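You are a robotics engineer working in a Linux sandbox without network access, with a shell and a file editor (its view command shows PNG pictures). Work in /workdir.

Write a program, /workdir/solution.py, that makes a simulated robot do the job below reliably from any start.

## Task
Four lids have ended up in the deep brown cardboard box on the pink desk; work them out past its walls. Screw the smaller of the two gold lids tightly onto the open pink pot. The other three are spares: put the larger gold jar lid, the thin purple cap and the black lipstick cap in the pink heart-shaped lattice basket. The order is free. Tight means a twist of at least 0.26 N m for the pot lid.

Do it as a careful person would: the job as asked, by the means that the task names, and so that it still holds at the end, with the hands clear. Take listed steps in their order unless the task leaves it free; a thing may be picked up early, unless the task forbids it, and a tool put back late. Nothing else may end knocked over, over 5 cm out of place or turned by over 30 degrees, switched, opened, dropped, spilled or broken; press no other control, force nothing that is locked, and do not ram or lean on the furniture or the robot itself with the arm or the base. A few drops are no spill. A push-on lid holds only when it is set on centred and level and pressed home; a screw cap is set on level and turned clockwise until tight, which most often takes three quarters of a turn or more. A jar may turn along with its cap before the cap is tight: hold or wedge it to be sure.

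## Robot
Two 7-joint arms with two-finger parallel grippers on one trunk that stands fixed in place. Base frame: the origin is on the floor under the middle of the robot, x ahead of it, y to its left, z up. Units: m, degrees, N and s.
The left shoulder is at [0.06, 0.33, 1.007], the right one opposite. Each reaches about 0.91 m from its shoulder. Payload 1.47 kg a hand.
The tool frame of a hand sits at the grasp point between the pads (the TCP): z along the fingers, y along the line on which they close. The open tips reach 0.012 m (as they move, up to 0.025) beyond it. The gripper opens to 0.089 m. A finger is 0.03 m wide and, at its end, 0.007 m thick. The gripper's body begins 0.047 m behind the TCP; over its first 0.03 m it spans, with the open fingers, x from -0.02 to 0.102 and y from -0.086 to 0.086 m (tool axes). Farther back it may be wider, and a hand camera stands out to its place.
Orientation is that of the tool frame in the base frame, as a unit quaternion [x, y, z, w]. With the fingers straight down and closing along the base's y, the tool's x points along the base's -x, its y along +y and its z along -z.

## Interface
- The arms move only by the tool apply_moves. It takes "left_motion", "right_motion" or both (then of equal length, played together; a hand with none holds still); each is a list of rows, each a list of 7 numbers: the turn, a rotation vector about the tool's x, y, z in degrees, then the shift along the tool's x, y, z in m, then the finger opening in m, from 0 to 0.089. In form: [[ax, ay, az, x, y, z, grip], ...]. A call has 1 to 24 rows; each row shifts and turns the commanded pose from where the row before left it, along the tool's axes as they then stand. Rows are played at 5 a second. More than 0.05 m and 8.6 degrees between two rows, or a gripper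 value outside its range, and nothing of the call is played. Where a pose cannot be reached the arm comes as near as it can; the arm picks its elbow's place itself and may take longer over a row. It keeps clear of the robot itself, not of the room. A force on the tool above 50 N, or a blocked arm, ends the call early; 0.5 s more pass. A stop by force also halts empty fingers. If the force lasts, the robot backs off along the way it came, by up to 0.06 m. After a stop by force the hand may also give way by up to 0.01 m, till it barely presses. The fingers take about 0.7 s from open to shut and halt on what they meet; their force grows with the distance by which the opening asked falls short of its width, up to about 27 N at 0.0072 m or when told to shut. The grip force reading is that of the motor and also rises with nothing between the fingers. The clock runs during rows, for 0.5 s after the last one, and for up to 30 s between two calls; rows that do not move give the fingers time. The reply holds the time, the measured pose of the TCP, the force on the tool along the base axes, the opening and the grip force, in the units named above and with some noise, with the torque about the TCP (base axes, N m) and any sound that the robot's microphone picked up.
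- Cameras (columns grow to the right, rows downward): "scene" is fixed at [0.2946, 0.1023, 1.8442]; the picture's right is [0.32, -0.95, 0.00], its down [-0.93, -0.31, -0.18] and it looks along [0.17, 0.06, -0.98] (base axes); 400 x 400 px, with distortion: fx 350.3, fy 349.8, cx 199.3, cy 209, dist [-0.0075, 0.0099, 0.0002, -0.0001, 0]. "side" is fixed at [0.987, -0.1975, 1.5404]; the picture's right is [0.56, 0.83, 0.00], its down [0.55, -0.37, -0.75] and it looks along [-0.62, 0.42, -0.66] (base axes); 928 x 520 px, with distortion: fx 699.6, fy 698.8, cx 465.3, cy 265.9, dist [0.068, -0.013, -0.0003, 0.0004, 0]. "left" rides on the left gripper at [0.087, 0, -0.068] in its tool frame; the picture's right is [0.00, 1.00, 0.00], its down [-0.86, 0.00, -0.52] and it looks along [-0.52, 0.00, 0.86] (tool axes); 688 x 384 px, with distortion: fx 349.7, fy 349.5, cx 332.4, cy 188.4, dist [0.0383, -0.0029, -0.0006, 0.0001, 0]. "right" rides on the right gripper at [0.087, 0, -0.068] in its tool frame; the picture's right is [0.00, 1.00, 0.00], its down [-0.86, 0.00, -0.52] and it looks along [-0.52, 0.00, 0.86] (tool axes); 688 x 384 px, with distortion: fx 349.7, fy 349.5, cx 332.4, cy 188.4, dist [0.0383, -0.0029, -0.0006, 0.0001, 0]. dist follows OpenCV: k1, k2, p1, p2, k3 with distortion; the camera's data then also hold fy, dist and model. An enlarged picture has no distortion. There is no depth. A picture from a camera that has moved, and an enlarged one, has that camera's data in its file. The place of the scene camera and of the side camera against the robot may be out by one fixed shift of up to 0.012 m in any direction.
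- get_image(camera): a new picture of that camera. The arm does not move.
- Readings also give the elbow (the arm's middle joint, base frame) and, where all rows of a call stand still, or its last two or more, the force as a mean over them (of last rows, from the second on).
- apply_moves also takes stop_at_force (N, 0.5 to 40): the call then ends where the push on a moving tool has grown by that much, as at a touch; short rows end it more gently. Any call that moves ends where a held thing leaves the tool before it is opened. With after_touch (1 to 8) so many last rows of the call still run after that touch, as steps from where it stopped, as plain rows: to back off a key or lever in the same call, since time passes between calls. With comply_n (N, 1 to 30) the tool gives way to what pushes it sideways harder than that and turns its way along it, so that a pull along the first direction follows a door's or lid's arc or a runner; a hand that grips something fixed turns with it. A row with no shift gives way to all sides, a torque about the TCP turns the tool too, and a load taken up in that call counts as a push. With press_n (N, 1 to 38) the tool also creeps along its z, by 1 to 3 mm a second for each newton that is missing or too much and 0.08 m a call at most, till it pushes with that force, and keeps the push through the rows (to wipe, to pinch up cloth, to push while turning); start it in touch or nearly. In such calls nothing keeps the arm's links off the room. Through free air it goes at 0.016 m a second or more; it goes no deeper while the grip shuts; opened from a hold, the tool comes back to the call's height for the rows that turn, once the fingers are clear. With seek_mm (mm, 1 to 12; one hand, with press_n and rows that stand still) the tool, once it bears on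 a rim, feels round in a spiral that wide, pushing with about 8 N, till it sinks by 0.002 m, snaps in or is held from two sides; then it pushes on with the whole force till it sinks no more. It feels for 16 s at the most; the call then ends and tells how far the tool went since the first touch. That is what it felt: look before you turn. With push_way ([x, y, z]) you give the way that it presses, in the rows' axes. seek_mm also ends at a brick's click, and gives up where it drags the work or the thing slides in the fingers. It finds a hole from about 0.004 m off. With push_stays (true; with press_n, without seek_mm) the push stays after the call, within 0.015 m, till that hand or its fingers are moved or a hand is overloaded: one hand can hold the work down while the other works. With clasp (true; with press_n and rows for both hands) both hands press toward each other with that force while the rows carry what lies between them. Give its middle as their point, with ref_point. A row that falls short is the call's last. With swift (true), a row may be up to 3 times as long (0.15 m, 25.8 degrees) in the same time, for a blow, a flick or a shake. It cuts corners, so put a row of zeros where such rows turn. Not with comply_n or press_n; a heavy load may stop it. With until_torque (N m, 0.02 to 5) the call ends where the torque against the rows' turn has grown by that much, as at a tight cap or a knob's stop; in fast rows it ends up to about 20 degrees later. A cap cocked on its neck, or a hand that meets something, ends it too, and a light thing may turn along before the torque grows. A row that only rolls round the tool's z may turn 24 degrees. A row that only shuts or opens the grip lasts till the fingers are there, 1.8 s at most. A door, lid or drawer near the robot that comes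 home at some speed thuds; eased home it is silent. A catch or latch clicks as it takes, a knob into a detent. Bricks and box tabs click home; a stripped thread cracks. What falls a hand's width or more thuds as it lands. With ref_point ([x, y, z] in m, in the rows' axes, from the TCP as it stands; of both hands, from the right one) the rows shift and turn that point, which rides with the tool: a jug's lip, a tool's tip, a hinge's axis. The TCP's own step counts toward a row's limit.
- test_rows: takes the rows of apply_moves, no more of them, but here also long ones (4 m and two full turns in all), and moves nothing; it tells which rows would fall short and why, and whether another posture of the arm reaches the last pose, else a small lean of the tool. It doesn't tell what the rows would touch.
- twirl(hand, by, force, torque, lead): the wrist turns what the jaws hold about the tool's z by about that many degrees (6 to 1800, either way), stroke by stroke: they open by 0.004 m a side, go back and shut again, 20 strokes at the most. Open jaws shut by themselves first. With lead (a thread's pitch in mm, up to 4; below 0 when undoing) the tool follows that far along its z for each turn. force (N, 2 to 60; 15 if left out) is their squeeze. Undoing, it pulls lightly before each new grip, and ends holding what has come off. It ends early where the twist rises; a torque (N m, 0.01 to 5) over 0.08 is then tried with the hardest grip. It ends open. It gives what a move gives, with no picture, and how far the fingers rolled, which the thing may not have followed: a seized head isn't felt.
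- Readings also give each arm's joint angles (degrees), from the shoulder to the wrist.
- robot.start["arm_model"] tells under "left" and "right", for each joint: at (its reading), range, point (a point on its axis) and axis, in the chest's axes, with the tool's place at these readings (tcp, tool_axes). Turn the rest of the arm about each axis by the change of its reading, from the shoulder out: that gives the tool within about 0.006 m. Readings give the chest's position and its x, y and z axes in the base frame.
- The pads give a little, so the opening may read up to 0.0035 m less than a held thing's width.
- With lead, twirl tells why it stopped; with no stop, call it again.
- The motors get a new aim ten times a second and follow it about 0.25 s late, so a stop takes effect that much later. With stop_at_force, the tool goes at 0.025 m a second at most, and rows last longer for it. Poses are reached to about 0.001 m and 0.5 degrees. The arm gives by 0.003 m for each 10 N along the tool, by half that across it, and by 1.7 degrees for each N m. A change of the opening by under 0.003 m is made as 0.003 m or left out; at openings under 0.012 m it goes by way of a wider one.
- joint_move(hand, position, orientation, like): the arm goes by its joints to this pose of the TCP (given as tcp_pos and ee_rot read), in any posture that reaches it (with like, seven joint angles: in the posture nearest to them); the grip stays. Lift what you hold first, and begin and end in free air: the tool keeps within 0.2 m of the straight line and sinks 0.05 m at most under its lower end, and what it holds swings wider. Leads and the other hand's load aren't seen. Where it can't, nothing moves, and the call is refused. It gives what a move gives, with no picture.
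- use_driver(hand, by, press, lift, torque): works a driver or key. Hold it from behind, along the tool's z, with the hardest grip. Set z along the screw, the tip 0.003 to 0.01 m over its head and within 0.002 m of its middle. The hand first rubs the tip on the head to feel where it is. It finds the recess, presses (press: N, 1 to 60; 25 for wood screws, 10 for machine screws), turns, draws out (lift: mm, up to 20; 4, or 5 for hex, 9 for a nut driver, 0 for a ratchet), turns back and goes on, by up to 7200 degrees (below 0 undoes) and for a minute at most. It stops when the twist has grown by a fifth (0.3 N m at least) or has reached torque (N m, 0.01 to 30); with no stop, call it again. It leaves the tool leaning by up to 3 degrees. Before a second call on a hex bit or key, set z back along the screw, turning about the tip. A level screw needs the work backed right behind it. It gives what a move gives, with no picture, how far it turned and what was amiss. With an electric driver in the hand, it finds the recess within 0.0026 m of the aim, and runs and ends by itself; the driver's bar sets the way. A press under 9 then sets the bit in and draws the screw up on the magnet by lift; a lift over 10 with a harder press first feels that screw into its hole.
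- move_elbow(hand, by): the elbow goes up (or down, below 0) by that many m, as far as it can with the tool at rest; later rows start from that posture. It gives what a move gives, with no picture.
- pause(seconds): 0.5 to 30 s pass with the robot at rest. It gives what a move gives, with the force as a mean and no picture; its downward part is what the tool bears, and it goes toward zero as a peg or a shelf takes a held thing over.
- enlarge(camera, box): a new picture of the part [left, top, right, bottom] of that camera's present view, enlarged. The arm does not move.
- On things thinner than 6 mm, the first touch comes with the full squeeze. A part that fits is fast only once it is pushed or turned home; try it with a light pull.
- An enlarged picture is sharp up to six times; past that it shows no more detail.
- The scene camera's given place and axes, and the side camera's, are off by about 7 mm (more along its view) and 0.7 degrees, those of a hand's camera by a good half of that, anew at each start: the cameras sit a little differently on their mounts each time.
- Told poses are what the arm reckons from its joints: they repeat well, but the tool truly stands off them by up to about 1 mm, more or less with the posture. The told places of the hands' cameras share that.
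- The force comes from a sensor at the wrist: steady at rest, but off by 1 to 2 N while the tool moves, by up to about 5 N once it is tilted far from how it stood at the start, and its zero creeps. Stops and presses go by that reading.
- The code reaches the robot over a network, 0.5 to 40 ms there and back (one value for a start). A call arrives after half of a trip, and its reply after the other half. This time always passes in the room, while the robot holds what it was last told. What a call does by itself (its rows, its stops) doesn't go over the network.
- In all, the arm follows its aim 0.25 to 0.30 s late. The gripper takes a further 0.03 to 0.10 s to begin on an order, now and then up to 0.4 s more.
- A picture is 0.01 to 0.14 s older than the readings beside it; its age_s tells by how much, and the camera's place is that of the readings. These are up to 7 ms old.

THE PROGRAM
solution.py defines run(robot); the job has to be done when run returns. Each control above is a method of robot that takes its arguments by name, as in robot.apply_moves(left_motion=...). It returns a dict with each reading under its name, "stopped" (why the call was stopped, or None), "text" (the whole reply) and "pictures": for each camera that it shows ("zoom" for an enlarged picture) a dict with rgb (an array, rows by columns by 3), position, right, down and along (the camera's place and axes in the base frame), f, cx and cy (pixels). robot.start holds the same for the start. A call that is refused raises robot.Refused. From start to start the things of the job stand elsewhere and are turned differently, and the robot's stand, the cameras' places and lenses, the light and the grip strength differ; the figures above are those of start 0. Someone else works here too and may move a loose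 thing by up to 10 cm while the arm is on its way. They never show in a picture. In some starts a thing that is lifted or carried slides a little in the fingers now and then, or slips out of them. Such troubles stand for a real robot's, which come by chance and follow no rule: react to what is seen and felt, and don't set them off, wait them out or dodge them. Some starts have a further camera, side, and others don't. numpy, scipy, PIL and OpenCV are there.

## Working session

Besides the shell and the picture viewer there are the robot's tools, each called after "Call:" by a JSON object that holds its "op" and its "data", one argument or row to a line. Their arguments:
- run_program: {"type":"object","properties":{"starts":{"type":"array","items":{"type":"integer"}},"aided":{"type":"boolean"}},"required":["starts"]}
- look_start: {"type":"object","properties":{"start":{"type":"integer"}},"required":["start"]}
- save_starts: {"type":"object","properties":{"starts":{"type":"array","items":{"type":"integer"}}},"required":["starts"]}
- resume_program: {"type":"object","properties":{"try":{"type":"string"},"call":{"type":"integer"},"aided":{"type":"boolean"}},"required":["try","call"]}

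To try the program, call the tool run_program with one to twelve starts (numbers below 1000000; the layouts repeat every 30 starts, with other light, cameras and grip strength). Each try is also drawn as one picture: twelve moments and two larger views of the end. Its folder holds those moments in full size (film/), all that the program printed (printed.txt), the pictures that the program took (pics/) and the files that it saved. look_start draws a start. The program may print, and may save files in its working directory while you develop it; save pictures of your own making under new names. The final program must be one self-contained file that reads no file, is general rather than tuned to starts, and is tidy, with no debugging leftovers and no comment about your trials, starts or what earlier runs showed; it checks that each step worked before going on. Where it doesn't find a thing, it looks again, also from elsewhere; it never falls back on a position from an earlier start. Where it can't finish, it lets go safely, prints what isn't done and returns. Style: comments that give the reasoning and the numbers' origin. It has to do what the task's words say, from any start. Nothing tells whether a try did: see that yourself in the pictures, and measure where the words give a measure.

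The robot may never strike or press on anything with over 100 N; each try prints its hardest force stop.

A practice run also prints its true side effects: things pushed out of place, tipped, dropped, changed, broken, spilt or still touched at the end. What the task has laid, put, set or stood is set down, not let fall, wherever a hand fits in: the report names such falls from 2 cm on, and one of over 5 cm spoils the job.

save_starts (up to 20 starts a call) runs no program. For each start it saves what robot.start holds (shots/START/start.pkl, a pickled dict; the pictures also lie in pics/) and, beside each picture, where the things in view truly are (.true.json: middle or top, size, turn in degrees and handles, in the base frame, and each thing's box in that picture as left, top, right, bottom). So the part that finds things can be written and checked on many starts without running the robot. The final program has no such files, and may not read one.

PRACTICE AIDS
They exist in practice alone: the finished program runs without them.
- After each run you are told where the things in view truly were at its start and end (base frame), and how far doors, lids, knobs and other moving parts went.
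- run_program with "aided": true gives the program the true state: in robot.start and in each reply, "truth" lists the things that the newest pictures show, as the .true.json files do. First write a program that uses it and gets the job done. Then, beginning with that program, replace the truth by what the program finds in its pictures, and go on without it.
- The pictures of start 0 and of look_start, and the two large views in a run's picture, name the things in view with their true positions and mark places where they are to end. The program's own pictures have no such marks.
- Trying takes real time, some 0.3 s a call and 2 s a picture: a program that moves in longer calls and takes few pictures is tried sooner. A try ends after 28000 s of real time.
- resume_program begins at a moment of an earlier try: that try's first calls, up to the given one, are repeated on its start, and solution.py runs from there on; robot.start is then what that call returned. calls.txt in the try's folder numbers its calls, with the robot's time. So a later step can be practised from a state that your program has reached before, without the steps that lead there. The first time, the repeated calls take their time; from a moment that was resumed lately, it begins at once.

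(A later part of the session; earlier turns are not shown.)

```bash
cd /workdir; wc -l dev/src/*.py; cat dev/src/25_find.py dev/src/50_desk.py
```

```text
   14 dev/src/00_head.py
   68 dev/src/10_geometry.py
  166 dev/src/15_shapes.py
  167 dev/src/20_picture.py
  177 dev/src/25_find.py
  278 dev/src/30_plan.py
  201 dev/src/40_arm.py
  245 dev/src/50_desk.py
  386 dev/src/60_job.py
 1702 total
# ---------------------------------------------------------------------------- finding things
# A pose is a row of five numbers: x, y, z of the middle, then the yaw and the tilt of the axis in degrees.


def pose_axes(poses):
    return Rotation.from_euler("ZY", poses[..., 3:5], degrees=True).as_matrix()


def put(thing, pose):
    thing.centre, thing.axes = pose[:3].copy(), pose_axes(pose)


def outline_score(pictures, solid, poses, width, sharp=False, end_only=False):
    """For each pose, how much more the solid's colour shows just inside its outline than just outside:
    the mean round the outline and over the pictures, from -1 to 1. `width` is how far it looks, in m."""
    axes = pose_axes(poses)
    corners = solid.corners
    following = np.roll(corners, -1, axis=0)
    outward = unit(np.cross(following - corners, Z))
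    shares = (np.arange(48 // len(corners)) + 0.5)[:, None, None, None] / (48 // len(corners))
    total = 0.0
    for picture in pictures:
        eye = np.einsum("nj,njk->nk", picture.place - poses[:, :3], axes)
        # A side that faces the camera adds its far edge to the outline, any other side its near edge.
        facing = eye @ outward.T > (corners * outward).sum(1)
        way = np.where(eye[:, 2:] > 0, 1.0, -1.0)
        levels = np.repeat(np.where(facing & (not end_only), -way, way) * solid.length / 2, 2, axis=1)
        ring = np.stack([corners, following], 1).reshape(-1, 3) + levels[..., None] * Z
        start = picture.pixels(poses[:, None, :3] + np.einsum("njk,nmk->nmj", axes, ring))
        run = np.roll(start, -1, axis=1) - start
        length = np.linalg.norm(run, axis=-1)
        out = run[..., ::-1] * [-1, 1] * (way / np.maximum(length, 1e-9))[..., None]
        spots = start + shares * run
        wide = out * max(1.5, picture.size_of(max(width, 0.0025), poses[:, :3].mean(0)))
        contrast = np.tanh((picture.sample(solid.colour, spots + wide) - picture.sample(solid.colour, spots - wide)) / 0.35)
        if sharp:
            contrast = contrast + np.sqrt(np.abs(picture.sample("green", spots + out) - picture.sample("green", spots - out)) / 40 + 0.05)
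        shown = np.maximum((np.isfinite(contrast).mean(0) * length).sum(1), 0.7 * length.sum(1) + 1e-9)
        total += (np.nan_to_num(contrast).mean(0) * length).sum(1) / shown
    return total / len(pictures)


def climb(score, pose, steps, finest=0.0002):
    """Improve a pose by trying its neighbours, in ever smaller steps. Gives the pose and its score."""
    steps = np.array(steps, float)
    around = np.array(list(itertools.product(*[(0, -1, 1) if step else (0,) for step in steps])))
    while True:
        for _ in range(8):
            scores = score(pose + around * steps, steps[:3].max())
            pose = pose + around[scores.argmax()] * steps
            if scores.argmax() == 0:
                break
        if steps[:3].max() <= finest:
            return pose, scores.max()
        steps /= 2


def search(score, poses, steps, finest=0.0002, tries=3):
    """Score all the poses, and refine the best few that lie well apart."""
    if not len(poses):
        return []
    scores = np.concatenate([score(poses[k:k + 1000], max(steps[:3])) for k in range(0, len(poses), 1000)])
    found = []
    while len(found) < tries and np.isfinite(scores.max()):
        pose = poses[scores.argmax()]
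        found.append(climb(score, pose, steps, finest))
        scores[np.linalg.norm(poses[:, :3] - pose[:3], axis=1) < 3 * max(steps[:3])] = -np.inf
    return found


def coloured(pictures, kind, points, limit):
    """Which of the points show this colour in at least half of the pictures that show them at all."""
    unlike = np.array([picture.sample(kind, picture.pixels(points)) for picture in pictures])
    return (unlike < limit).sum(0) >= np.maximum(np.isfinite(unlike).sum(0) / 2, 1)


def turned(points, yaws, tilt=0.0):
    return np.vstack([np.c_[points, np.tile([yaw, tilt], (len(points), 1))] for yaw in yaws])


def thing_score(pictures, thing, poses, width, sharp=False):
    """A glossy side mirrors the floor, so the top's outline counts too; the pot is told by its balm alone."""
    lying = poses[0, 4] > 60
    ends = [True] if thing.colour == "white" else [False] if thing.colour == "purple" or lying else [False, True]
    score = np.mean([outline_score(pictures, thing, poses, width, sharp, end_only) for end_only in ends], axis=0)
    if thing.colour != "black" or sharp:
        return score
    # A shadow can be as dark as the black cap, but it keeps the hue of what it falls on.
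    shares = np.linspace(-0.3, 0.3, 5) if lying else np.array([0.5])
    spine = poses[:, None, :3] + shares[:, None] * thing.length * pose_axes(poses)[:, None, :, 2]
    hues = np.array([picture.sample("hueless", picture.pixels(spine)) for picture in pictures])
    return score * np.nan_to_num(np.clip((0.5 - hues) / 0.2, 0, 1)).mean((0, 2))


def best_of(found):
    return max(found, key=lambda hit: hit[1], default=(None, 0.0))


def spot_cylinder(pictures, thing, places):
    """The best pose of a thing that stands or lies on one of these places, and its score."""
    score = functools.partial(thing_score, pictures, thing)
    kind, limit = {"gold": ("gold", 0.6), "black": ("hueless", 0.5)}.get(thing.colour, (thing.colour, 0.25))
    standing = places[coloured(pictures, kind, places + thing.length * Z, limit)]
    found = search(score, turned(standing + thing.length / 2 * Z, [0]), [0.003, 0.003, 0, 0, 0])
    if thing.length > 3 * thing.radius:
        lying = places[coloured(pictures, kind, places + thing.radius * Z, limit)]
        found += search(score, turned(lying + thing.radius * Z, range(0, 180, 15), 90), [0.003, 0.003, 0, 6, 0])
    pose, best = best_of(found)
    return (sharpen(pictures, thing, pose) if found else None), best


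def spot_again(pictures, thing):
    """The best pose of a thing right by its last one, and its score."""
    along = thing.axes[:, 2]
    last = np.r_[thing.centre, bearing(along), 90 * thing.lying]
    pose, score = climb(functools.partial(thing_score, pictures, thing), last, [0.002, 0.002, 0, 4 * thing.lying, 0])
    return sharpen(pictures, thing, pose), score * (apart(pose, last) < 0.006)


def sharpen(pictures, thing, pose):
    """Colour is blurred in these cameras, so the last millimetres go by the edges of brightness too."""
    near = turned(level_grid(pose[:3], 0.003, 0.001), [pose[3]], pose[4])
    return search(functools.partial(thing_score, pictures, thing, sharp=True), near, [0.0005, 0.0005, 0, 0, 0], tries=1)[0][0]


def spot_box(pictures, box, middles, steps, finest):
    """The best pose of the box with its centre near one of these points, and its score."""
    middles = middles[coloured(pictures, "brown", middles, 0.2)]
    # It stands on the pink desk, so much of a ring round it is pink.
    ring = 0.2 * heading(np.arange(0, 360, 30)) - box.length / 2 * Z
    middles = middles[coloured(pictures, "pink", middles[:, None] + ring, 0.1).mean(1) > 0.3]
    return best_of(search(functools.partial(outline_score, pictures, box), turned(middles, range(0, 180, 15)), steps, finest))


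def edge_score(pictures, basket, poses, width):
    """For each pose, how much more the brightness changes across the basket's edges than along them.
    Its pink is the desk's, so it is told by its long clean edges among the short ones of the lattice."""
    points, ways = basket.edges()
    axes = pose_axes(poses)
    total = 0.0
    for picture in pictures:
        spots, ahead = (picture.pixels(poses[:, None, :3] + np.einsum("njk,mk->nmj", axes, p))
                        for p in (points, points + 0.001 * ways))
        along = unit(ahead - spots + 1e-9) * max(1.2, picture.size_of(width, poses[:, :3].mean(0)))
        change = [np.tanh(np.abs(picture.sample("light", spots + way) - picture.sample("light", spots - way)) / 0.3)
                  for way in (along[..., ::-1] * [-1, 1], along)]
        contrast = change[0] - change[1]
        total += np.nansum(contrast, axis=1) / np.maximum(np.isfinite(contrast).sum(1), 0.7 * len(points))
    return total / len(pictures)


def spot_basket(pictures, basket, middle, reach):
    """The best pose near `middle`, and its score: first by pink lattice all over its walls, then by its edges.
    Its last pose is tried as well."""
    textures = []
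    for picture in pictures:
        blur = picture.size_of(0.004, middle)
        light = colour_map(picture.rgb, picture.cast, "light")
        busy = np.minimum(np.abs(light - cv2.GaussianBlur(light, (0, 0), blur)) / 0.1, 1)
        pink = colour_map(cv2.GaussianBlur(picture.rgb, (0, 0), blur), picture.cast, "pink") < 0.1
        textures.append(np.where(picture.hidden, np.nan, cv2.GaussianBlur(busy * pink, (0, 0), 1.5 * blur)))

    def texture(points):
        values = np.array([ndimage.map_coordinates(t, np.moveaxis(p.pixels(points)[..., ::-1], -1, 0), order=0, cval=np.nan)
                           for p, t in zip(pictures, textures)])
        return np.nansum(values, axis=0) / (np.isfinite(values).sum(0) + 0.5)

    def lattice_score(poses, _width):
        return texture(poses[:, None, :3] + np.einsum("njk,mk->nmj", pose_axes(poses), basket.lattice())).mean(1)

    places = level_grid(middle, reach, 0.015)
    places = places[texture(places + 0.05 * Z) > 0.05]
    score, steps = functools.partial(edge_score, pictures, basket), [0.002, 0.002, 0, 2, 0]
    found = [] if basket.axes is None else [climb(score, np.r_[basket.centre, bearing(basket.axes[:, 0]), 0], steps)]
    for pose, _ in search(lattice_score, turned(places, range(0, 180, 20)), [0.016, 0.016, 0, 10, 0], 0.004, tries=5):
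        found += search(score, turned(level_grid(pose[:3], 0.018, 0.003), pose[3] + np.arange(-15, 16, 5)), steps)
    return best_of(found)
# ---------------------------------------------------------------------------- what is on the desk

SEEN = 0.5          # true outlines score 0.55 to 0.95, chance ones up to 0.45
CLEAR = 0.7         # no wrong pose of the right thing scores this much from above
BOX_SEEN = 0.4      # its outline runs past things of like colour, and scores less
BASKET_SEEN = 0.3   # its true edges score 0.35 to 0.55, chance ones up to 0.25
STILL_THERE = 0.6   # this share of those scores is enough at the very place where a thing was before
SEAT_DEPTH = 0.007  # the lid drops this far over the pot's neck before the threads meet


class DeskTop:
    """The desk as the first pictures show it. As an obstacle it stands for the other things on it. Their height
    is a guess, so the hand keeps off them by choice, but never gives up because of them."""

    STEP, CELLS = 0.005, 241

    def __init__(self, pictures, box):
        foot = box.centre - box.length / 2 * Z
        points = level_grid(foot, self.STEP * (self.CELLS // 2), self.STEP)
        self.origin, self.top = points[0], foot[2] + 0.035
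        pictures = [picture.split(np.vstack([box.rim(), box.rim() - box.length * Z]))[1] for picture in pictures]
        bare = coloured(pictures, "desk", points, 0.08) | (box.inset(points) > -0.02)
        parts, _ = ndimage.label(ndimage.binary_closing(bare.reshape(self.CELLS, -1), np.ones((3, 3))))  # over its trim line
        bare = parts == parts[self.CELLS // 2, self.CELLS // 2]
        self.extent = cv2.fillConvexPoly(np.zeros(bare.shape), cv2.convexHull(cv2.findNonZero(bare.astype(np.uint8))), 1)
        self.distances = (ndimage.distance_transform_edt(bare) - ndimage.distance_transform_edt(~bare)) * self.STEP

    def lookup(self, table, points):
        cells = (points - self.origin)[..., 1::-1].reshape(-1, 2) / self.STEP
        return ndimage.map_coordinates(table, cells.T, order=1).reshape(points.shape[:-1])

    def bears(self, points):
        return self.lookup(self.extent, points) > 0.5

    def free(self, points):
        """The level distance from the nearest edge or other thing; below zero on one."""
        return self.lookup(self.distances, points)

    def gap(self, points):
        gap = outside(self.free(points), points[..., 2] - self.top)
        return np.maximum(gap, 0.03 * gap)


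class Desk:
    """Where things are, kept up to date from the hands' cameras."""

    def __init__(self, robot):
        self.robot, self.readings = robot, dict(robot.start)
        self.arms = [Arm(robot, self.readings, name) for name in ("left", "right")]
        self.box, self.basket = Box(), Basket()
        self.pot = Cylinder("pot", "white", 0.060, 0.044, coloured_width=0.047)
        self.pot_lid = Cylinder("pot lid", "gold", 0.061, 0.014)
        self.jar_lid = Cylinder("jar lid", "gold", 0.082, 0.014)
        self.caps = [Cylinder("purple cap", "purple", 0.016, 0.059), Cylinder("lipstick cap", "black", 0.022, 0.042)]
        self.things = [self.box, self.basket, self.pot, self.pot_lid, self.jar_lid, *self.caps]
        self.top = self.level = None  # the desk top's map and its z
        self.lid_on_pot = False

    @property
    def clear_height(self):
        """A TCP height from which fingers and load pass over all that stands on the desk."""
        return self.level + 0.23

    def other(self, arm):
        return self.arms[arm is self.arms[0]]

    def nearest(self, point):
        return min(self.arms, key=lambda arm: apart(arm.shoulder, point))

    @property
    def basket_arm(self):
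        return self.arms[0] if self.basket.centre is None else self.nearest(self.basket.centre)

    def known(self, *but):
        return [thing for thing in self.things if thing.axes is not None and thing not in but]

    def in_basket(self, points):
        return self.basket.axes is not None and self.basket.inset(points) > 0

    def round(self, thing):
        """What is in the way of a hand at this thing."""
        on_bare_desk = self.box.inset(thing.centre) < 0 < self.top.free(thing.centre)
        others = [Walls(other, thing.centre) if isinstance(other, Container) else other for other in self.known(thing)]
        return others + [self.top] * bool(on_bare_desk)

    def felt(self, thing, height):
        """A touch a little off the expected height corrects the desk's level; further up, the thing lies on something."""
        on_floor = height < 0.005
        self.level += height * on_floor
        for moved in self.known() if on_floor else [thing]:
            moved.centre = moved.centre + height * Z

    def bare_place(self):
        """The middle of a patch of plain desk that both arms can reach."""
        points = level_grid(at_height(self.box.centre, self.level), 0.3, 0.005)
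        free = [-thing.inset(points) if isinstance(thing, Container) else thing.gap(points) for thing in self.known()]
        free = np.minimum(np.min(np.array(free) - 0.02, axis=0), self.top.free(points)).clip(max=0.07)
        return points[np.argmax(free - sum(arm.stretch(points + 0.03 * Z, FINGERS_DOWN) for arm in self.arms) / 2)]

    def places(self, thing, middle, reach):
        """Points round `middle` on whatever would bear the thing there."""
        points = level_grid(at_height(middle, self.level), reach, 0.004)
        for base in self.known(thing):
            if isinstance(base, Container):
                points[base.inset(points) > 0, 2] += base.FLOOR
            elif base is self.pot or base.flat and base.radius > thing.radius and thing is not self.pot:
                points[apart(points, base.centre) < base.radius, 2] = base.top - SEAT_DEPTH * (base is self.pot)
        if thing is self.pot_lid and self.lid_on_pot:  # the two may have been moved together
            return np.vstack([points, points[points[:, 2] == self.level] + (self.pot.length - SEAT_DEPTH) * Z])
        return points

    def settle(self, thing, axes):
        """Note where a thing that was let go comes to rest: on its end or its side, on what lies under it."""
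        upright = thing.flat or abs(axes[2, 2]) > 0.7
        rise = thing.length / 2 if upright else thing.radius
        put(thing, np.r_[self.places(thing, thing.centre, 0)[-1] + rise * Z, bearing(axes[:, 2]), 90 * (not upright)])

    def spot(self, picture, thing, middle, reach):
        """The best pose of a lid, a cap or the pot, and its score. What is in the box only shows through its top."""
        through, rest = picture.split(self.box.rim())
        pose, score = None, 0.0
        if thing.axes is not None:
            pose, score = spot_again([through if self.box.inset(thing.centre) > 0 else rest], thing)
            if score > CLEAR:
                return pose, score
            if score > SEEN * STILL_THERE:
                middle, reach = thing.centre, 0.04
        places = self.places(thing, middle, reach)
        fresh = spot_cylinder([through], thing, places[self.box.inset(places) > 0])
        if fresh[1] <= SEEN:
            fresh = self.spot_outside(rest, thing, places[(self.box.inset(places) < 0) & self.top.bears(places)])
        return fresh if fresh[1] > max(SEEN, score + 0.05) else (pose, score)

    def spot_outside(self, picture, thing, places):
        """Other things on the desk have black patches too, most of all on their sides. So outside the
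        basket the black cap only counts where it shows clearly, from steeply above, on what was bare desk."""
        if thing.colour != "black":
            return spot_cylinder([picture], thing, places)
        steep = apart(places, picture.place) < 0.6 * (picture.place[2] - self.level)
        pose, score = spot_cylinder([picture], thing, places[self.in_basket(places) | steep & (self.top.free(places) > 0.004)])
        return (pose, score) if score > CLEAR or score > 0 and self.in_basket(pose[:3]) else (None, 0.0)

    def see(self, picture, thing, middle, reach):
        """Look for a thing within `reach` of a point, and note its place if it shows."""
        if thing is self.basket:
            needed, (pose, score) = BASKET_SEEN, spot_basket([picture], thing, at_height(middle, self.level), reach)
        elif thing is self.box:
            middles = level_grid(at_height(middle, self.level + thing.length / 2), reach, 0.015)
            needed, (pose, score) = BOX_SEEN, spot_box([picture], thing, middles, [0.008, 0.008, 0, 4, 0], 0.0002)
        else:
            needed, (pose, score) = SEEN, self.spot(picture, thing, middle, reach)
        if score <= needed:  # if it is partly hidden, the older place is the better one
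            return score > needed * STILL_THERE and thing.axes is not None and apart(pose, thing.centre) < 0.007
        put(thing, pose)
        if thing is self.pot_lid:
            self.lid_on_pot = pose[2] > self.level + self.pot.length - SEAT_DEPTH
            if self.lid_on_pot:
                put(self.pot, np.r_[pose[:2], self.level + self.pot.length / 2, 0, 0])
        return True

    def view(self, arm, target, distance=0.28, **angles):
        self.other(arm).park()
        return arm.view(at_height(target, self.level + 0.045), distance, self.clear_height, **angles)

    def survey(self):
        """Find the box, measure each hand camera's errors over it, and take a first look at everything."""
        pictures = [Picture(data) for data in self.robot.start["pictures"].values()]
        box_pose = self.find_box(pictures)
        put(self.box, box_pose)
        self.level = box_pose[2] - self.box.length / 2
        views = [picture for arm in self.arms for picture in self.calibrate(arm)]
        box_pose, _ = climb(functools.partial(outline_score, views, self.box), box_pose, [0.008, 0.008, 0.008, 4, 0])
        put(self.box, box_pose)
        self.level = box_pose[2] - self.box.length / 2
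        self.top = DeskTop(views, self.box)
        for thing in (self.jar_lid, self.pot_lid, *self.caps, self.pot):
            reach = 0.4 if thing is self.pot else 0.12
            pose, score = best_of([self.spot(picture, thing, self.box.centre, reach) for picture in views])
            if score > SEEN:
                put(thing, pose)

    def find_box(self, pictures):
        """Anywhere in front of the robot, at any usual table height; the arms may be hiding it at first."""
        middles = np.vstack([level_grid(np.array([0.6, 0, z]), 0.6, 0.025) for z in np.arange(0.66, 1.0, 0.04)])
        for _ in range(3):
            pose, score = spot_box(pictures, self.box, middles, [0.016, 0.016, 0.016, 8, 0], 0.004)
            if score > 0.28:
                return pose
            for arm in self.arms:
                arm.park()
            pictures = [Picture(self.robot.get_image(camera=name)["pictures"][name]) for name in self.robot.start["pictures"]]
        raise Setback("no camera shows the box")

    def calibrate(self, arm):
        """Views of one patch from many sides fix most of the mount's error, views of other patches the rest."""
        aside = 0.1 * np.sign(arm.shoulder[1]) * Y
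        patch = self.box.centre + aside
        views = [self.view(arm, self.box.centre)]
        views += [self.view(arm, patch, 0.34, side=side, slant=slant)
                  for side, slant in ((-70, -15), (-70, 25), (0, 0), (70, 25), (70, -15))]
        views = [picture for picture in views + [self.view(arm, patch + aside - 0.1 * X, 0.3)] if picture]
        if len(views) < 4:
            raise Setback(f"the {arm.name} camera cannot be brought over the desk")
        arm.cast = np.median([picture.cast for picture in views], axis=0)
        arm.mount = mounting_error(views, at_height(patch, self.level))
        for picture in views:
            picture.cast = arm.cast
            picture.correct(arm.mount)
        return views

    def look_for(self, arm, thing, looks):
        """Try (arm, place, distance, side, slant) looks until the thing shows; note its neighbours' places too."""
        for looker, place, distance, side, slant in looks:
            picture = self.view(looker, place, distance, side=side, slant=slant)
            if picture is None:
                continue
            if thing is not self.box and apart(self.box.centre, place) < 0.16:
                self.see(picture, self.box, self.box.centre, 0.12)
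            if not self.see(picture, thing, place, 0.3):
                continue
            if distance > 0.3 or apart(thing.centre, place) > 0.05:  # only believed if it also shows from right above
                place, thing.axes = thing.centre, None
                picture = self.view(arm, place) or self.view(self.other(arm), place) or picture
                if not self.see(picture, thing, place, 0.04):
                    continue
            for other in self.known(thing, self.box):
                if apart(other.centre, place) < 0.16 and not (other is self.pot and self.lid_on_pot):
                    self.see(picture, other, other.centre, 0.12)
            return True
        return False

    def revisit(self, arm, thing):
        """Look at a thing's last place from above; glare or a wall may hide it, so then from two other sides."""
        return self.look_for(arm, thing, [(arm, thing.centre, 0.28, side, slant) for side, slant in ((0, 0), (70, 20), (-70, 20))])

    def locate(self, arm, thing):
        """Look at a thing, and search the desk for it if it is gone."""
        if thing.centre is not None and self.revisit(arm, thing):
            return
        thing.axes = None
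        places = [] if thing is self.basket else [base.centre for base in self.known() if isinstance(base, Container)]
        places += [self.box.centre + [x, y, 0] for y in (0.25, 0, -0.2) for x in (0.12, -0.12)]
        if not self.look_for(arm, thing, [(self.nearest(place), place, 0.36, side, slant)
                                          for side, slant in ((0, 0), (60, 20)) for place in places]):
            raise Impasse(f"the {thing.name} is not to be seen on the desk")
```

```bash
cd /workdir; cat dev/src/60_job.py
```

```text
# ---------------------------------------------------------------------------- the job

TRIES = 4           # at a step in one round; a step that fails is tried again after the others
ROUNDS = 2
ENOUGH_ROOM = 0.006
RAISED = 0.025      # a thing may lie this high on top of another
GRIP_HEIGHT = 0.0145  # of the TCP over the pot lid's middle: the pads cover its side and stay off the pot
POT_WEIGHT = 0.8    # N: half of what the pot weighs, and four times the reading's noise at rest
SNUG = 0.15         # N m: five times the torque reading's noise
TIGHT = 0.26
TWIST_AIM = 0.38    # N m: well over what is asked, since the reading is off by a few hundredths


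class Job:
    def __init__(self, robot):
        self.desk = Desk(robot)
        self.turned = 0.0  # degrees by which the lid has been screwed on
        self.box_place = None  # where the box stood at first

    def begin(self):
        self.desk.survey()
        self.box_place = self.desk.box.centre

    def go(self, arm, pos, rot, then=None):
        box, height = self.desk.box, self.desk.clear_height
        if arm.hold and box.inset(arm.pos) > 0:  # just over the walls: a load that slips has less far to fall
            height = box.top + 0.02 + np.linalg.norm(arm.hold.shape(), axis=1).max()
        if not arm.travel(pos, rot, height, [] if then is None else [(then, rot)]):
            arm.failed.append((pos if then is None else then, rot))
            raise Setback(f"the {arm.name} arm cannot take up the planned pose")

    def hover(self, arm, thing, planner):
        """Stop above the planned pose for a last look; plan anew as long as something turns out to have moved."""
        desk, confirmed = self.desk, False
        for _ in range(4):
            plan, before = planner(), (thing.centre, thing.axes)
            if plan.room < -0.002:
                raise Setback(f"the hand has no room at the {thing.name}")
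            # Taller things stand further from the box.
            height = desk.clear_height if desk.box.inset(thing.centre) < -0.13 else max(desk.level + 0.14, plan.pos[2] + 0.06)
            self.go(arm, arm.above(plan.pos, plan.rot, height), plan.rot, then=plan.pos)
            if desk.see(arm.look(), thing, thing.centre, 0.12) and np.linalg.norm(thing.centre - before[0]) < 0.006:
                plan.pos = plan.pos + at_height(thing.centre - before[0], 0)
                return plan
            if confirmed:  # it shows from above, but a wall or a finger hides it from here
                thing.centre, thing.axes = before
                return plan
            desk.locate(arm, thing)
            confirmed = np.linalg.norm(thing.centre - before[0]) < 0.004
        raise Setback(f"the {thing.name} is not where it was seen")

    def feel_down(self, arm, pos, rot, depth):
        """Lower the hand gently to `depth` under a pose. Gives the height over the pose at which it touched."""
        touched = arm.glide(pos + 0.012 * Z, rot, stop_at_force=TOUCH)
        if touched or arm.glide(pos - depth * Z, rot, step=0.002, stop_at_force=TOUCH):
            return arm.pos[2] - pos[2]
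        return None

    def slide(self, arm, thing, leans):
        """Draw a thing away from the walls with the shut fingertips on its top. That also tells which way up a lid lies."""
        desk = self.desk
        if apart(desk.box.centre, self.box_place) > 0.03:
            raise Impasse("the box goes along with what is drawn over its floor")

        def planner():
            way = plan_grasp(arm, thing, desk.round(thing), leans, SLACK).way
            return (plan_slide if thing.flat else plan_roll)(arm, thing, way, desk.round(thing))

        plan = self.hover(arm, thing, planner)
        arm.set_grip(0.0)
        height = self.feel_down(arm, plan.pos, plan.rot, 0.006 + thing.length * thing.flat)
        # An early touch may be a wall, which must not be dragged, unless the hand had room to spare.
        if height is None or height > (RAISED if plan.room > ENOUGH_ROOM else 0.006):
            arm.failed.append((plan.pos, plan.rot))
            raise Setback(f"the fingertips did not come down on the {thing.name}")
        if thing.flat:
            thing.upturned = height < -thing.length / 2
            if not thing.upturned:
                desk.felt(thing, height)
        press = {"press_n": 6 if thing.flat else 3, "push_way": (-plan.rot[2]).tolist()}
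        arm.play(arm.still(3), **press)
        arm.glide(arm.pos + plan.way, step=0.005, **press)
        thing.centre = thing.centre + at_height(plan.way, 0) * (SLIDE_SHARE if thing.flat else 0.5)
        self.withdraw(arm)

    def withdraw(self, arm):
        if arm.pos[2] < self.desk.level + 0.13:
            arm.glide(at_height(arm.pos, self.desk.level + 0.14))
        if arm.hold is None and arm.grip < FULL_OPENING:
            arm.set_grip(FULL_OPENING)

    def pick(self, arm, thing, leans):
        desk = self.desk

        def planner(slack=0.0):
            return plan_grasp(arm, thing, desk.round(thing), leans, slack)

        for _ in range(6):
            gap = planner().room
            unfelt = thing is desk.pot_lid and thing.upturned is None
            if not unfelt and (gap > ENOUGH_ROOM or not thing.low or planner(SLACK).room < gap + 0.002):
                break
            self.slide(arm, thing, leans)
            desk.locate(arm, thing)
        plan = self.hover(arm, thing, planner)
        arm.set_grip(opening_for(plan.width))
        try:
            if thing.low:
                # Touching the floor shows that both fingers are beside the thing. They grow as they shut.
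                rise = FLOOR_GAP + (linkage(plan.width)[1] - linkage(arm.grip)[1]) * -plan.rot[2, 2]
                height = self.feel_down(arm, plan.pos - rise * Z, plan.rot, 0.006)
                if height is None or height > RAISED:
                    raise Setback(f"the fingers did not get down beside the {thing.name}")
                desk.felt(thing, height)
                arm.glide(plan.pos + height * Z, plan.rot)
            elif self.feel_down(arm, plan.pos, plan.rot, 0) is not None:
                raise Setback(f"the fingers did not get down beside the {thing.name}")
            self.take(arm, thing, plan.width)
        except Setback:
            arm.failed.append((plan.pos, plan.rot))
            thing.axes = None
            raise
        self.withdraw(arm)

    def take(self, arm, thing, width):
        arm.set_grip(0.0)
        axes, thing.axes = thing.axes, None
        if not arm.grips(width):
            arm.set_grip(opening_for(width))
            raise Setback(f"the fingers missed the {thing.name}")
        offset = (thing.centre - arm.pos) @ arm.rot * [1, 0, 1]  # the pads centre it between them
        arm.hold = Hold(thing, offset, arm.rot.T @ axes, width, (arm.pos, arm.rot))

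    def let_go(self, arm):
        hold = arm.hold
        arm.set_grip(release_opening(hold.width))
        self.desk.settle(hold.thing, arm.rot @ hold.axes)
        self.withdraw(arm)

    def set_aside(self, arm):
        """Set the held thing down on the desk where both arms can reach it."""
        plan = plan_setting_down(arm, self.desk.bare_place(), self.desk.known())
        arm.hold.origin = (plan.pos, plan.rot)
        self.put_back(arm)

    def stow(self, thing):
        """Done once a picture shows the thing in the basket."""
        desk, basket = self.desk, self.desk.basket
        if basket.axes is None:
            desk.locate(desk.basket_arm, basket)
        arm = desk.basket_arm
        desk.locate(arm if thing.centre is None or arm.reaches(thing.centre) else desk.nearest(thing.centre), thing)
        if desk.in_basket(thing.centre):
            return
        if not arm.reaches(thing.centre) and desk.other(arm).reaches(thing.centre):
            self.pick(desk.other(arm), thing, (0, 0, 35) if thing.flat else (-30, 0, 35))
            self.set_aside(desk.other(arm))
            desk.locate(arm, thing)
        # To reach a far basket the hand leans back. It takes a cap with that much lean, to set it down upright;
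        # the lid has to hang steeper then, since the leaning hand takes up more of the basket's width.
        back = np.degrees(arm.stretch(basket.centre + 0.08 * Z, FINGERS_DOWN) / arm.wrist_back)
        self.pick(arm, thing, np.array([-2, 0, 8]) + LID_TILT + 0.6 * back if thing.flat else (-30, -back, 35))
        # It may stop a little early, having slid down in the fingers; much earlier, something is in the way.
        for allowed in (0.018, 0.018, 0.04):
            plan = self.hover(arm, basket, lambda: plan_stowing(arm, basket, desk.known(basket)))
            arm.glide(at_height(plan.pos, desk.level + 0.21), plan.rot)
            self.feel_down(arm, plan.pos, plan.rot, 0.015)
            if arm.pos[2] < plan.pos[2] + allowed:
                break
            arm.failed.append((plan.pos, plan.rot))
        else:
            raise Setback(f"the {thing.name} did not go down into the basket")
        self.let_go(arm)
        # Let go between the walls, it can only be in the basket, even if the lattice hides it.
        if desk.revisit(arm, thing) and not desk.in_basket(thing.centre):
            raise Setback(f"the {thing.name} is not in the basket")

    def turn_over(self, giver):
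        """Pass the held lid to the other hand, which comes from the opposite side with its fingers crosswise.
        That is done over the box, which would catch it."""
        desk, hold, taker = self.desk, giver.hold, self.desk.other(giver)
        place = at_height(desk.box.centre, desk.clear_height)
        giving, taking = (hand_rotation(90 * np.sign(arm.shoulder[1]), 90) @ turn(Z, 45) for arm in (giver, taker))
        pos = place - taking @ (hold.offset * Z)
        self.go(giver, place - giving @ hold.offset, giving)
        try:
            taker.set_grip(opening_for(hold.width))
            self.go(taker, pos - 0.06 * taking[:, 2], taking, then=pos)
            if taker.glide(pos, taking, stop_at_force=TOUCH):
                raise Setback("the other hand did not get round the lid")
            giver.check_hold()
            hold.thing.axes = giving @ hold.axes
            self.take(taker, hold.thing, hold.width)
            taker.hold.origin, hold.thing.upturned = hold.origin, False
        finally:
            free = giver if taker.hold else taker
            free.set_grip(FULL_OPENING)
            free.glide(free.pos - 0.08 * free.rot[:, 2])
            free.park()

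    def seat_lid(self, arm):
        """Set the held lid over the neck. It has 2 mm of play there; further off, one side of it stops on the
        rim, and the wrist's torque tells which side and so which way it has to go."""
        desk, pot, lid = self.desk, self.desk.pot, self.desk.pot_lid
        plan = self.hover(arm, pot, lambda: plan_stroke(arm, lid, at_height(pot.centre, pot.top + GRIP_HEIGHT), desk.known(pot)))
        pos = at_height(pot.centre, pot.top - SEAT_DEPTH + lid.length / 2) - plan.rot @ arm.hold.offset
        arm.glide(pos + 0.022 * Z, plan.rot)
        free_force, free_torque = arm.read("wrist_force"), arm.read("wrist_torque")
        for _ in range(8):
            if not arm.glide(pos - 0.006 * Z, plan.rot, step=0.003, stop_at_force=TOUCH):
                raise Setback("the lid did not meet the pot")
            arm.play(arm.still(4), press_n=4)
            low = arm.pos
            contact = np.cross(arm.read("wrist_force") - free_force, arm.read("wrist_torque") - free_torque)
            if low[2] > pos[2] + SEAT_DEPTH / 2:
                # A lid that has slid down in the fingers stops early too, but it lifts the pot with it.
                arm.glide(low + 0.007 * Z, plan.rot)
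                if arm.read("wrist_force")[2] > free_force[2] - POT_WEIGHT:
                    pos = pos + 0.002 * heading(bearing(contact))
                    arm.glide(at_height(pos, arm.pos[2]), plan.rot)
                    continue
                arm.glide(low, plan.rot)
            arm.set_grip(release_opening(lid.width))
            lid.centre, lid.axes = at_height(lid.centre, pot.top), np.eye(3)
            pot.centre, desk.lid_on_pot, self.turned = at_height(lid.centre, pot.centre[2]), True, 0.0
            return
        lid.upturned = None
        raise Setback("the lid did not drop over the neck")

    def grip_lid(self, arm, plan):
        """Take hold of the lid on the standing pot."""
        lid = self.desk.pot_lid
        arm.set_grip(opening_for(lid.width))
        if self.feel_down(arm, plan.pos, plan.rot, 0) is not None:
            raise Setback("the fingers did not get down beside the pot lid")
        self.take(arm, lid, lid.width)

    def run_down(self, arm):
        """One long stroke on the desk. Pressed down with 8 N the pot stays put against the thread's drag of
        0.04 N m; the stroke ends before the lid is snug, at about 240 degrees."""
        desk, pot, lid = self.desk, self.desk.pot, self.desk.pot_lid

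        def planner():
            return plan_stroke(arm, lid, at_height(lid.centre, pot.top + GRIP_HEIGHT), desk.known(pot, lid))

        plan = planner() if arm.grip < FULL_OPENING else self.hover(arm, lid, planner)
        self.grip_lid(arm, plan)
        start = arm.read("joint angles")[6]
        arm.play(arm.still(2) + [[0, 0, 10, 0, 0, 0, 0]] * min(max(plan.way // 10, 2), 20) + arm.still(1), press_n=8, until_torque=SNUG)
        self.turned += max(abs(arm.read("joint angles")[6] - start), 1)
        self.let_go(arm)

    def tighten(self):
        """The desk cannot hold the pot against the last twist, so the other hand does."""
        desk, pot, lid = self.desk, self.desk.pot, self.desk.pot_lid
        # The holder's elbow goes low and wide, so by choice it is the arm on the side without the basket.
        turner = desk.basket_arm
        if not turner.reaches(pot.centre + 0.12 * Z):
            turner = desk.other(turner)
        holder = desk.other(turner)
        holder.park()
        plan = self.hover(turner, lid, lambda: plan_tightening(turner, holder, pot, at_height(lid.centre, pot.top + GRIP_HEIGHT), desk.known(pot, lid)))
        lifted, holding = plan.way
        out = -holding.rot[:, 2]
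        free = turner.read("wrist_force")[2]
        self.grip_lid(turner, plan)
        holder.set_grip(opening_for(pot.width))
        self.go(holder, holding.pos + 0.15 * out, holding.rot, then=holding.pos + 0.12 * out)
        holder.raise_elbow()
        turner.glide(plan.pos + 0.012 * Z, plan.rot)
        if turner.read("wrist_force")[2] > free - POT_WEIGHT:
            holder.park()
            self.turned, desk.lid_on_pot, lid.upturned = 0.0, False, None
            self.set_aside(turner)
            raise Setback("the thread has not taken")
        turner.glide(plan.pos + LIFT * Z, plan.rot)
        turner.glide(lifted.pos, lifted.rot)
        try:
            holder.glide(holding.pos + 0.04 * out, holding.rot)
            if holder.glide(holding.pos, holding.rot, stop_at_force=TOUCH + 1):
                raise Setback("the holding hand did not get round the pot")
            holder.set_grip(0.0)
            if not holder.grips(pot.width):
                raise Setback("the holding hand missed the pot")
            twist = self.twist(turner, lifted)
        finally:
            holder.set_grip(opening_for(pot.width))
            holder.glide(holding.pos + 0.12 * out, holding.rot)
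        self.put_back(turner)
        holder.park()
        if twist < TIGHT + 0.04:
            raise Setback(f"the twist only reached {twist:.2f} N m")

    def regrip(self, arm, start):
        """Open, go back to the start of the stroke and shut. Gives the wrist's torque with open fingers."""
        hold = arm.hold
        arm.set_grip(release_opening(hold.width))
        arm.glide(start.pos, start.rot)
        rest = arm.read("wrist_torque")
        arm.set_grip(0.0)
        arm.hold = hold
        arm.check_hold()
        return rest

    def twist(self, arm, start):
        """Turn the lid stroke by stroke until it is snug, then in small steps. Gives the twist reached."""
        rest, twist = self.regrip(arm, start), 0.0
        for _ in range(10):
            if twist < SNUG:
                arm.play([[0, 0, 4, 0, 0, 0, 0]] * int(TWIST_RANGE / 4), until_torque=SNUG)
            while spin_between(start.rot, arm.rot) < TWIST_RANGE - 2 and twist < TWIST_AIM:
                arm.play([[0, 0, 3, 0, 0, 0, 0]] + arm.still(2))
                twist = (rest - arm.read("wrist_torque")) @ start.rot[:, 2]
            self.turned += spin_between(start.rot, arm.rot)
            rest = self.regrip(arm, start)
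            if twist > TWIST_AIM:
                break
        return twist

    def close_pot(self):
        desk = self.desk
        arm = desk.other(desk.basket_arm)
        desk.locate(arm, desk.pot_lid)
        if not arm.reaches(desk.pot_lid.centre):
            arm = desk.nearest(desk.pot_lid.centre)
        if not desk.lid_on_pot:
            self.pick(arm, desk.pot_lid, (0, 0, 0))
            if desk.pot_lid.upturned:
                self.turn_over(arm)
                arm = desk.other(arm)
            if desk.pot.axes is None:
                desk.locate(arm, desk.pot)
            self.seat_lid(arm)
        if not self.turned:
            self.run_down(arm)
        self.tighten()

    def put_back(self, arm):
        pos, rot = arm.hold.origin
        if apart(arm.pos, pos) < 0.06:
            arm.glide(at_height(pos, max(arm.pos[2], pos[2] + LIFT)), rot)
        else:
            self.go(arm, at_height(pos, self.desk.level + 0.14), rot)
        self.feel_down(arm, pos, rot, 0.01)
        self.let_go(arm)

    def make_safe(self):
        """Set down what is held, if possible where it was taken from, and lift the hands."""
        troubles = (Setback, self.desk.robot.Refused)
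        for arm in self.desk.arms:
            with contextlib.suppress(*troubles):
                if arm.hold:
                    self.put_back(arm)
            with contextlib.suppress(*troubles):
                if arm.hold:
                    arm.glide(at_height(arm.pos, self.desk.level), stop_at_force=TOUCH)
                    self.let_go(arm)
            with contextlib.suppress(*troubles):
                self.withdraw(arm)

    def attempt(self, what, step):
        for _ in range(TRIES):
            try:
                step()
                return True
            except Exception as trouble:  # whatever it was, the hands are made safe and the rest of the job goes on
                print(f"{what}: {trouble}")
                self.make_safe()
                if isinstance(trouble, Impasse):
                    break
        return False


def run(robot):
    job = Job(robot)
    desk = job.desk
    # The jar lid goes first, to lie flat in the basket; the purple cap's shaded side could pass for the black cap.
    steps = {f"put the {thing.name} in the basket": functools.partial(job.stow, thing) for thing in (desk.jar_lid, *desk.caps)}
    steps["screw the lid onto the pot"] = job.close_pot
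    if job.attempt("survey the desk", job.begin):
        for _ in range(ROUNDS):
            steps = {what: step for what, step in steps.items() if not job.attempt(what, step)}
    for arm in desk.arms:
        job.attempt(f"move the {arm.name} hand clear", arm.park)
    for what in steps:
        print(f"NOT DONE: {what}")
```

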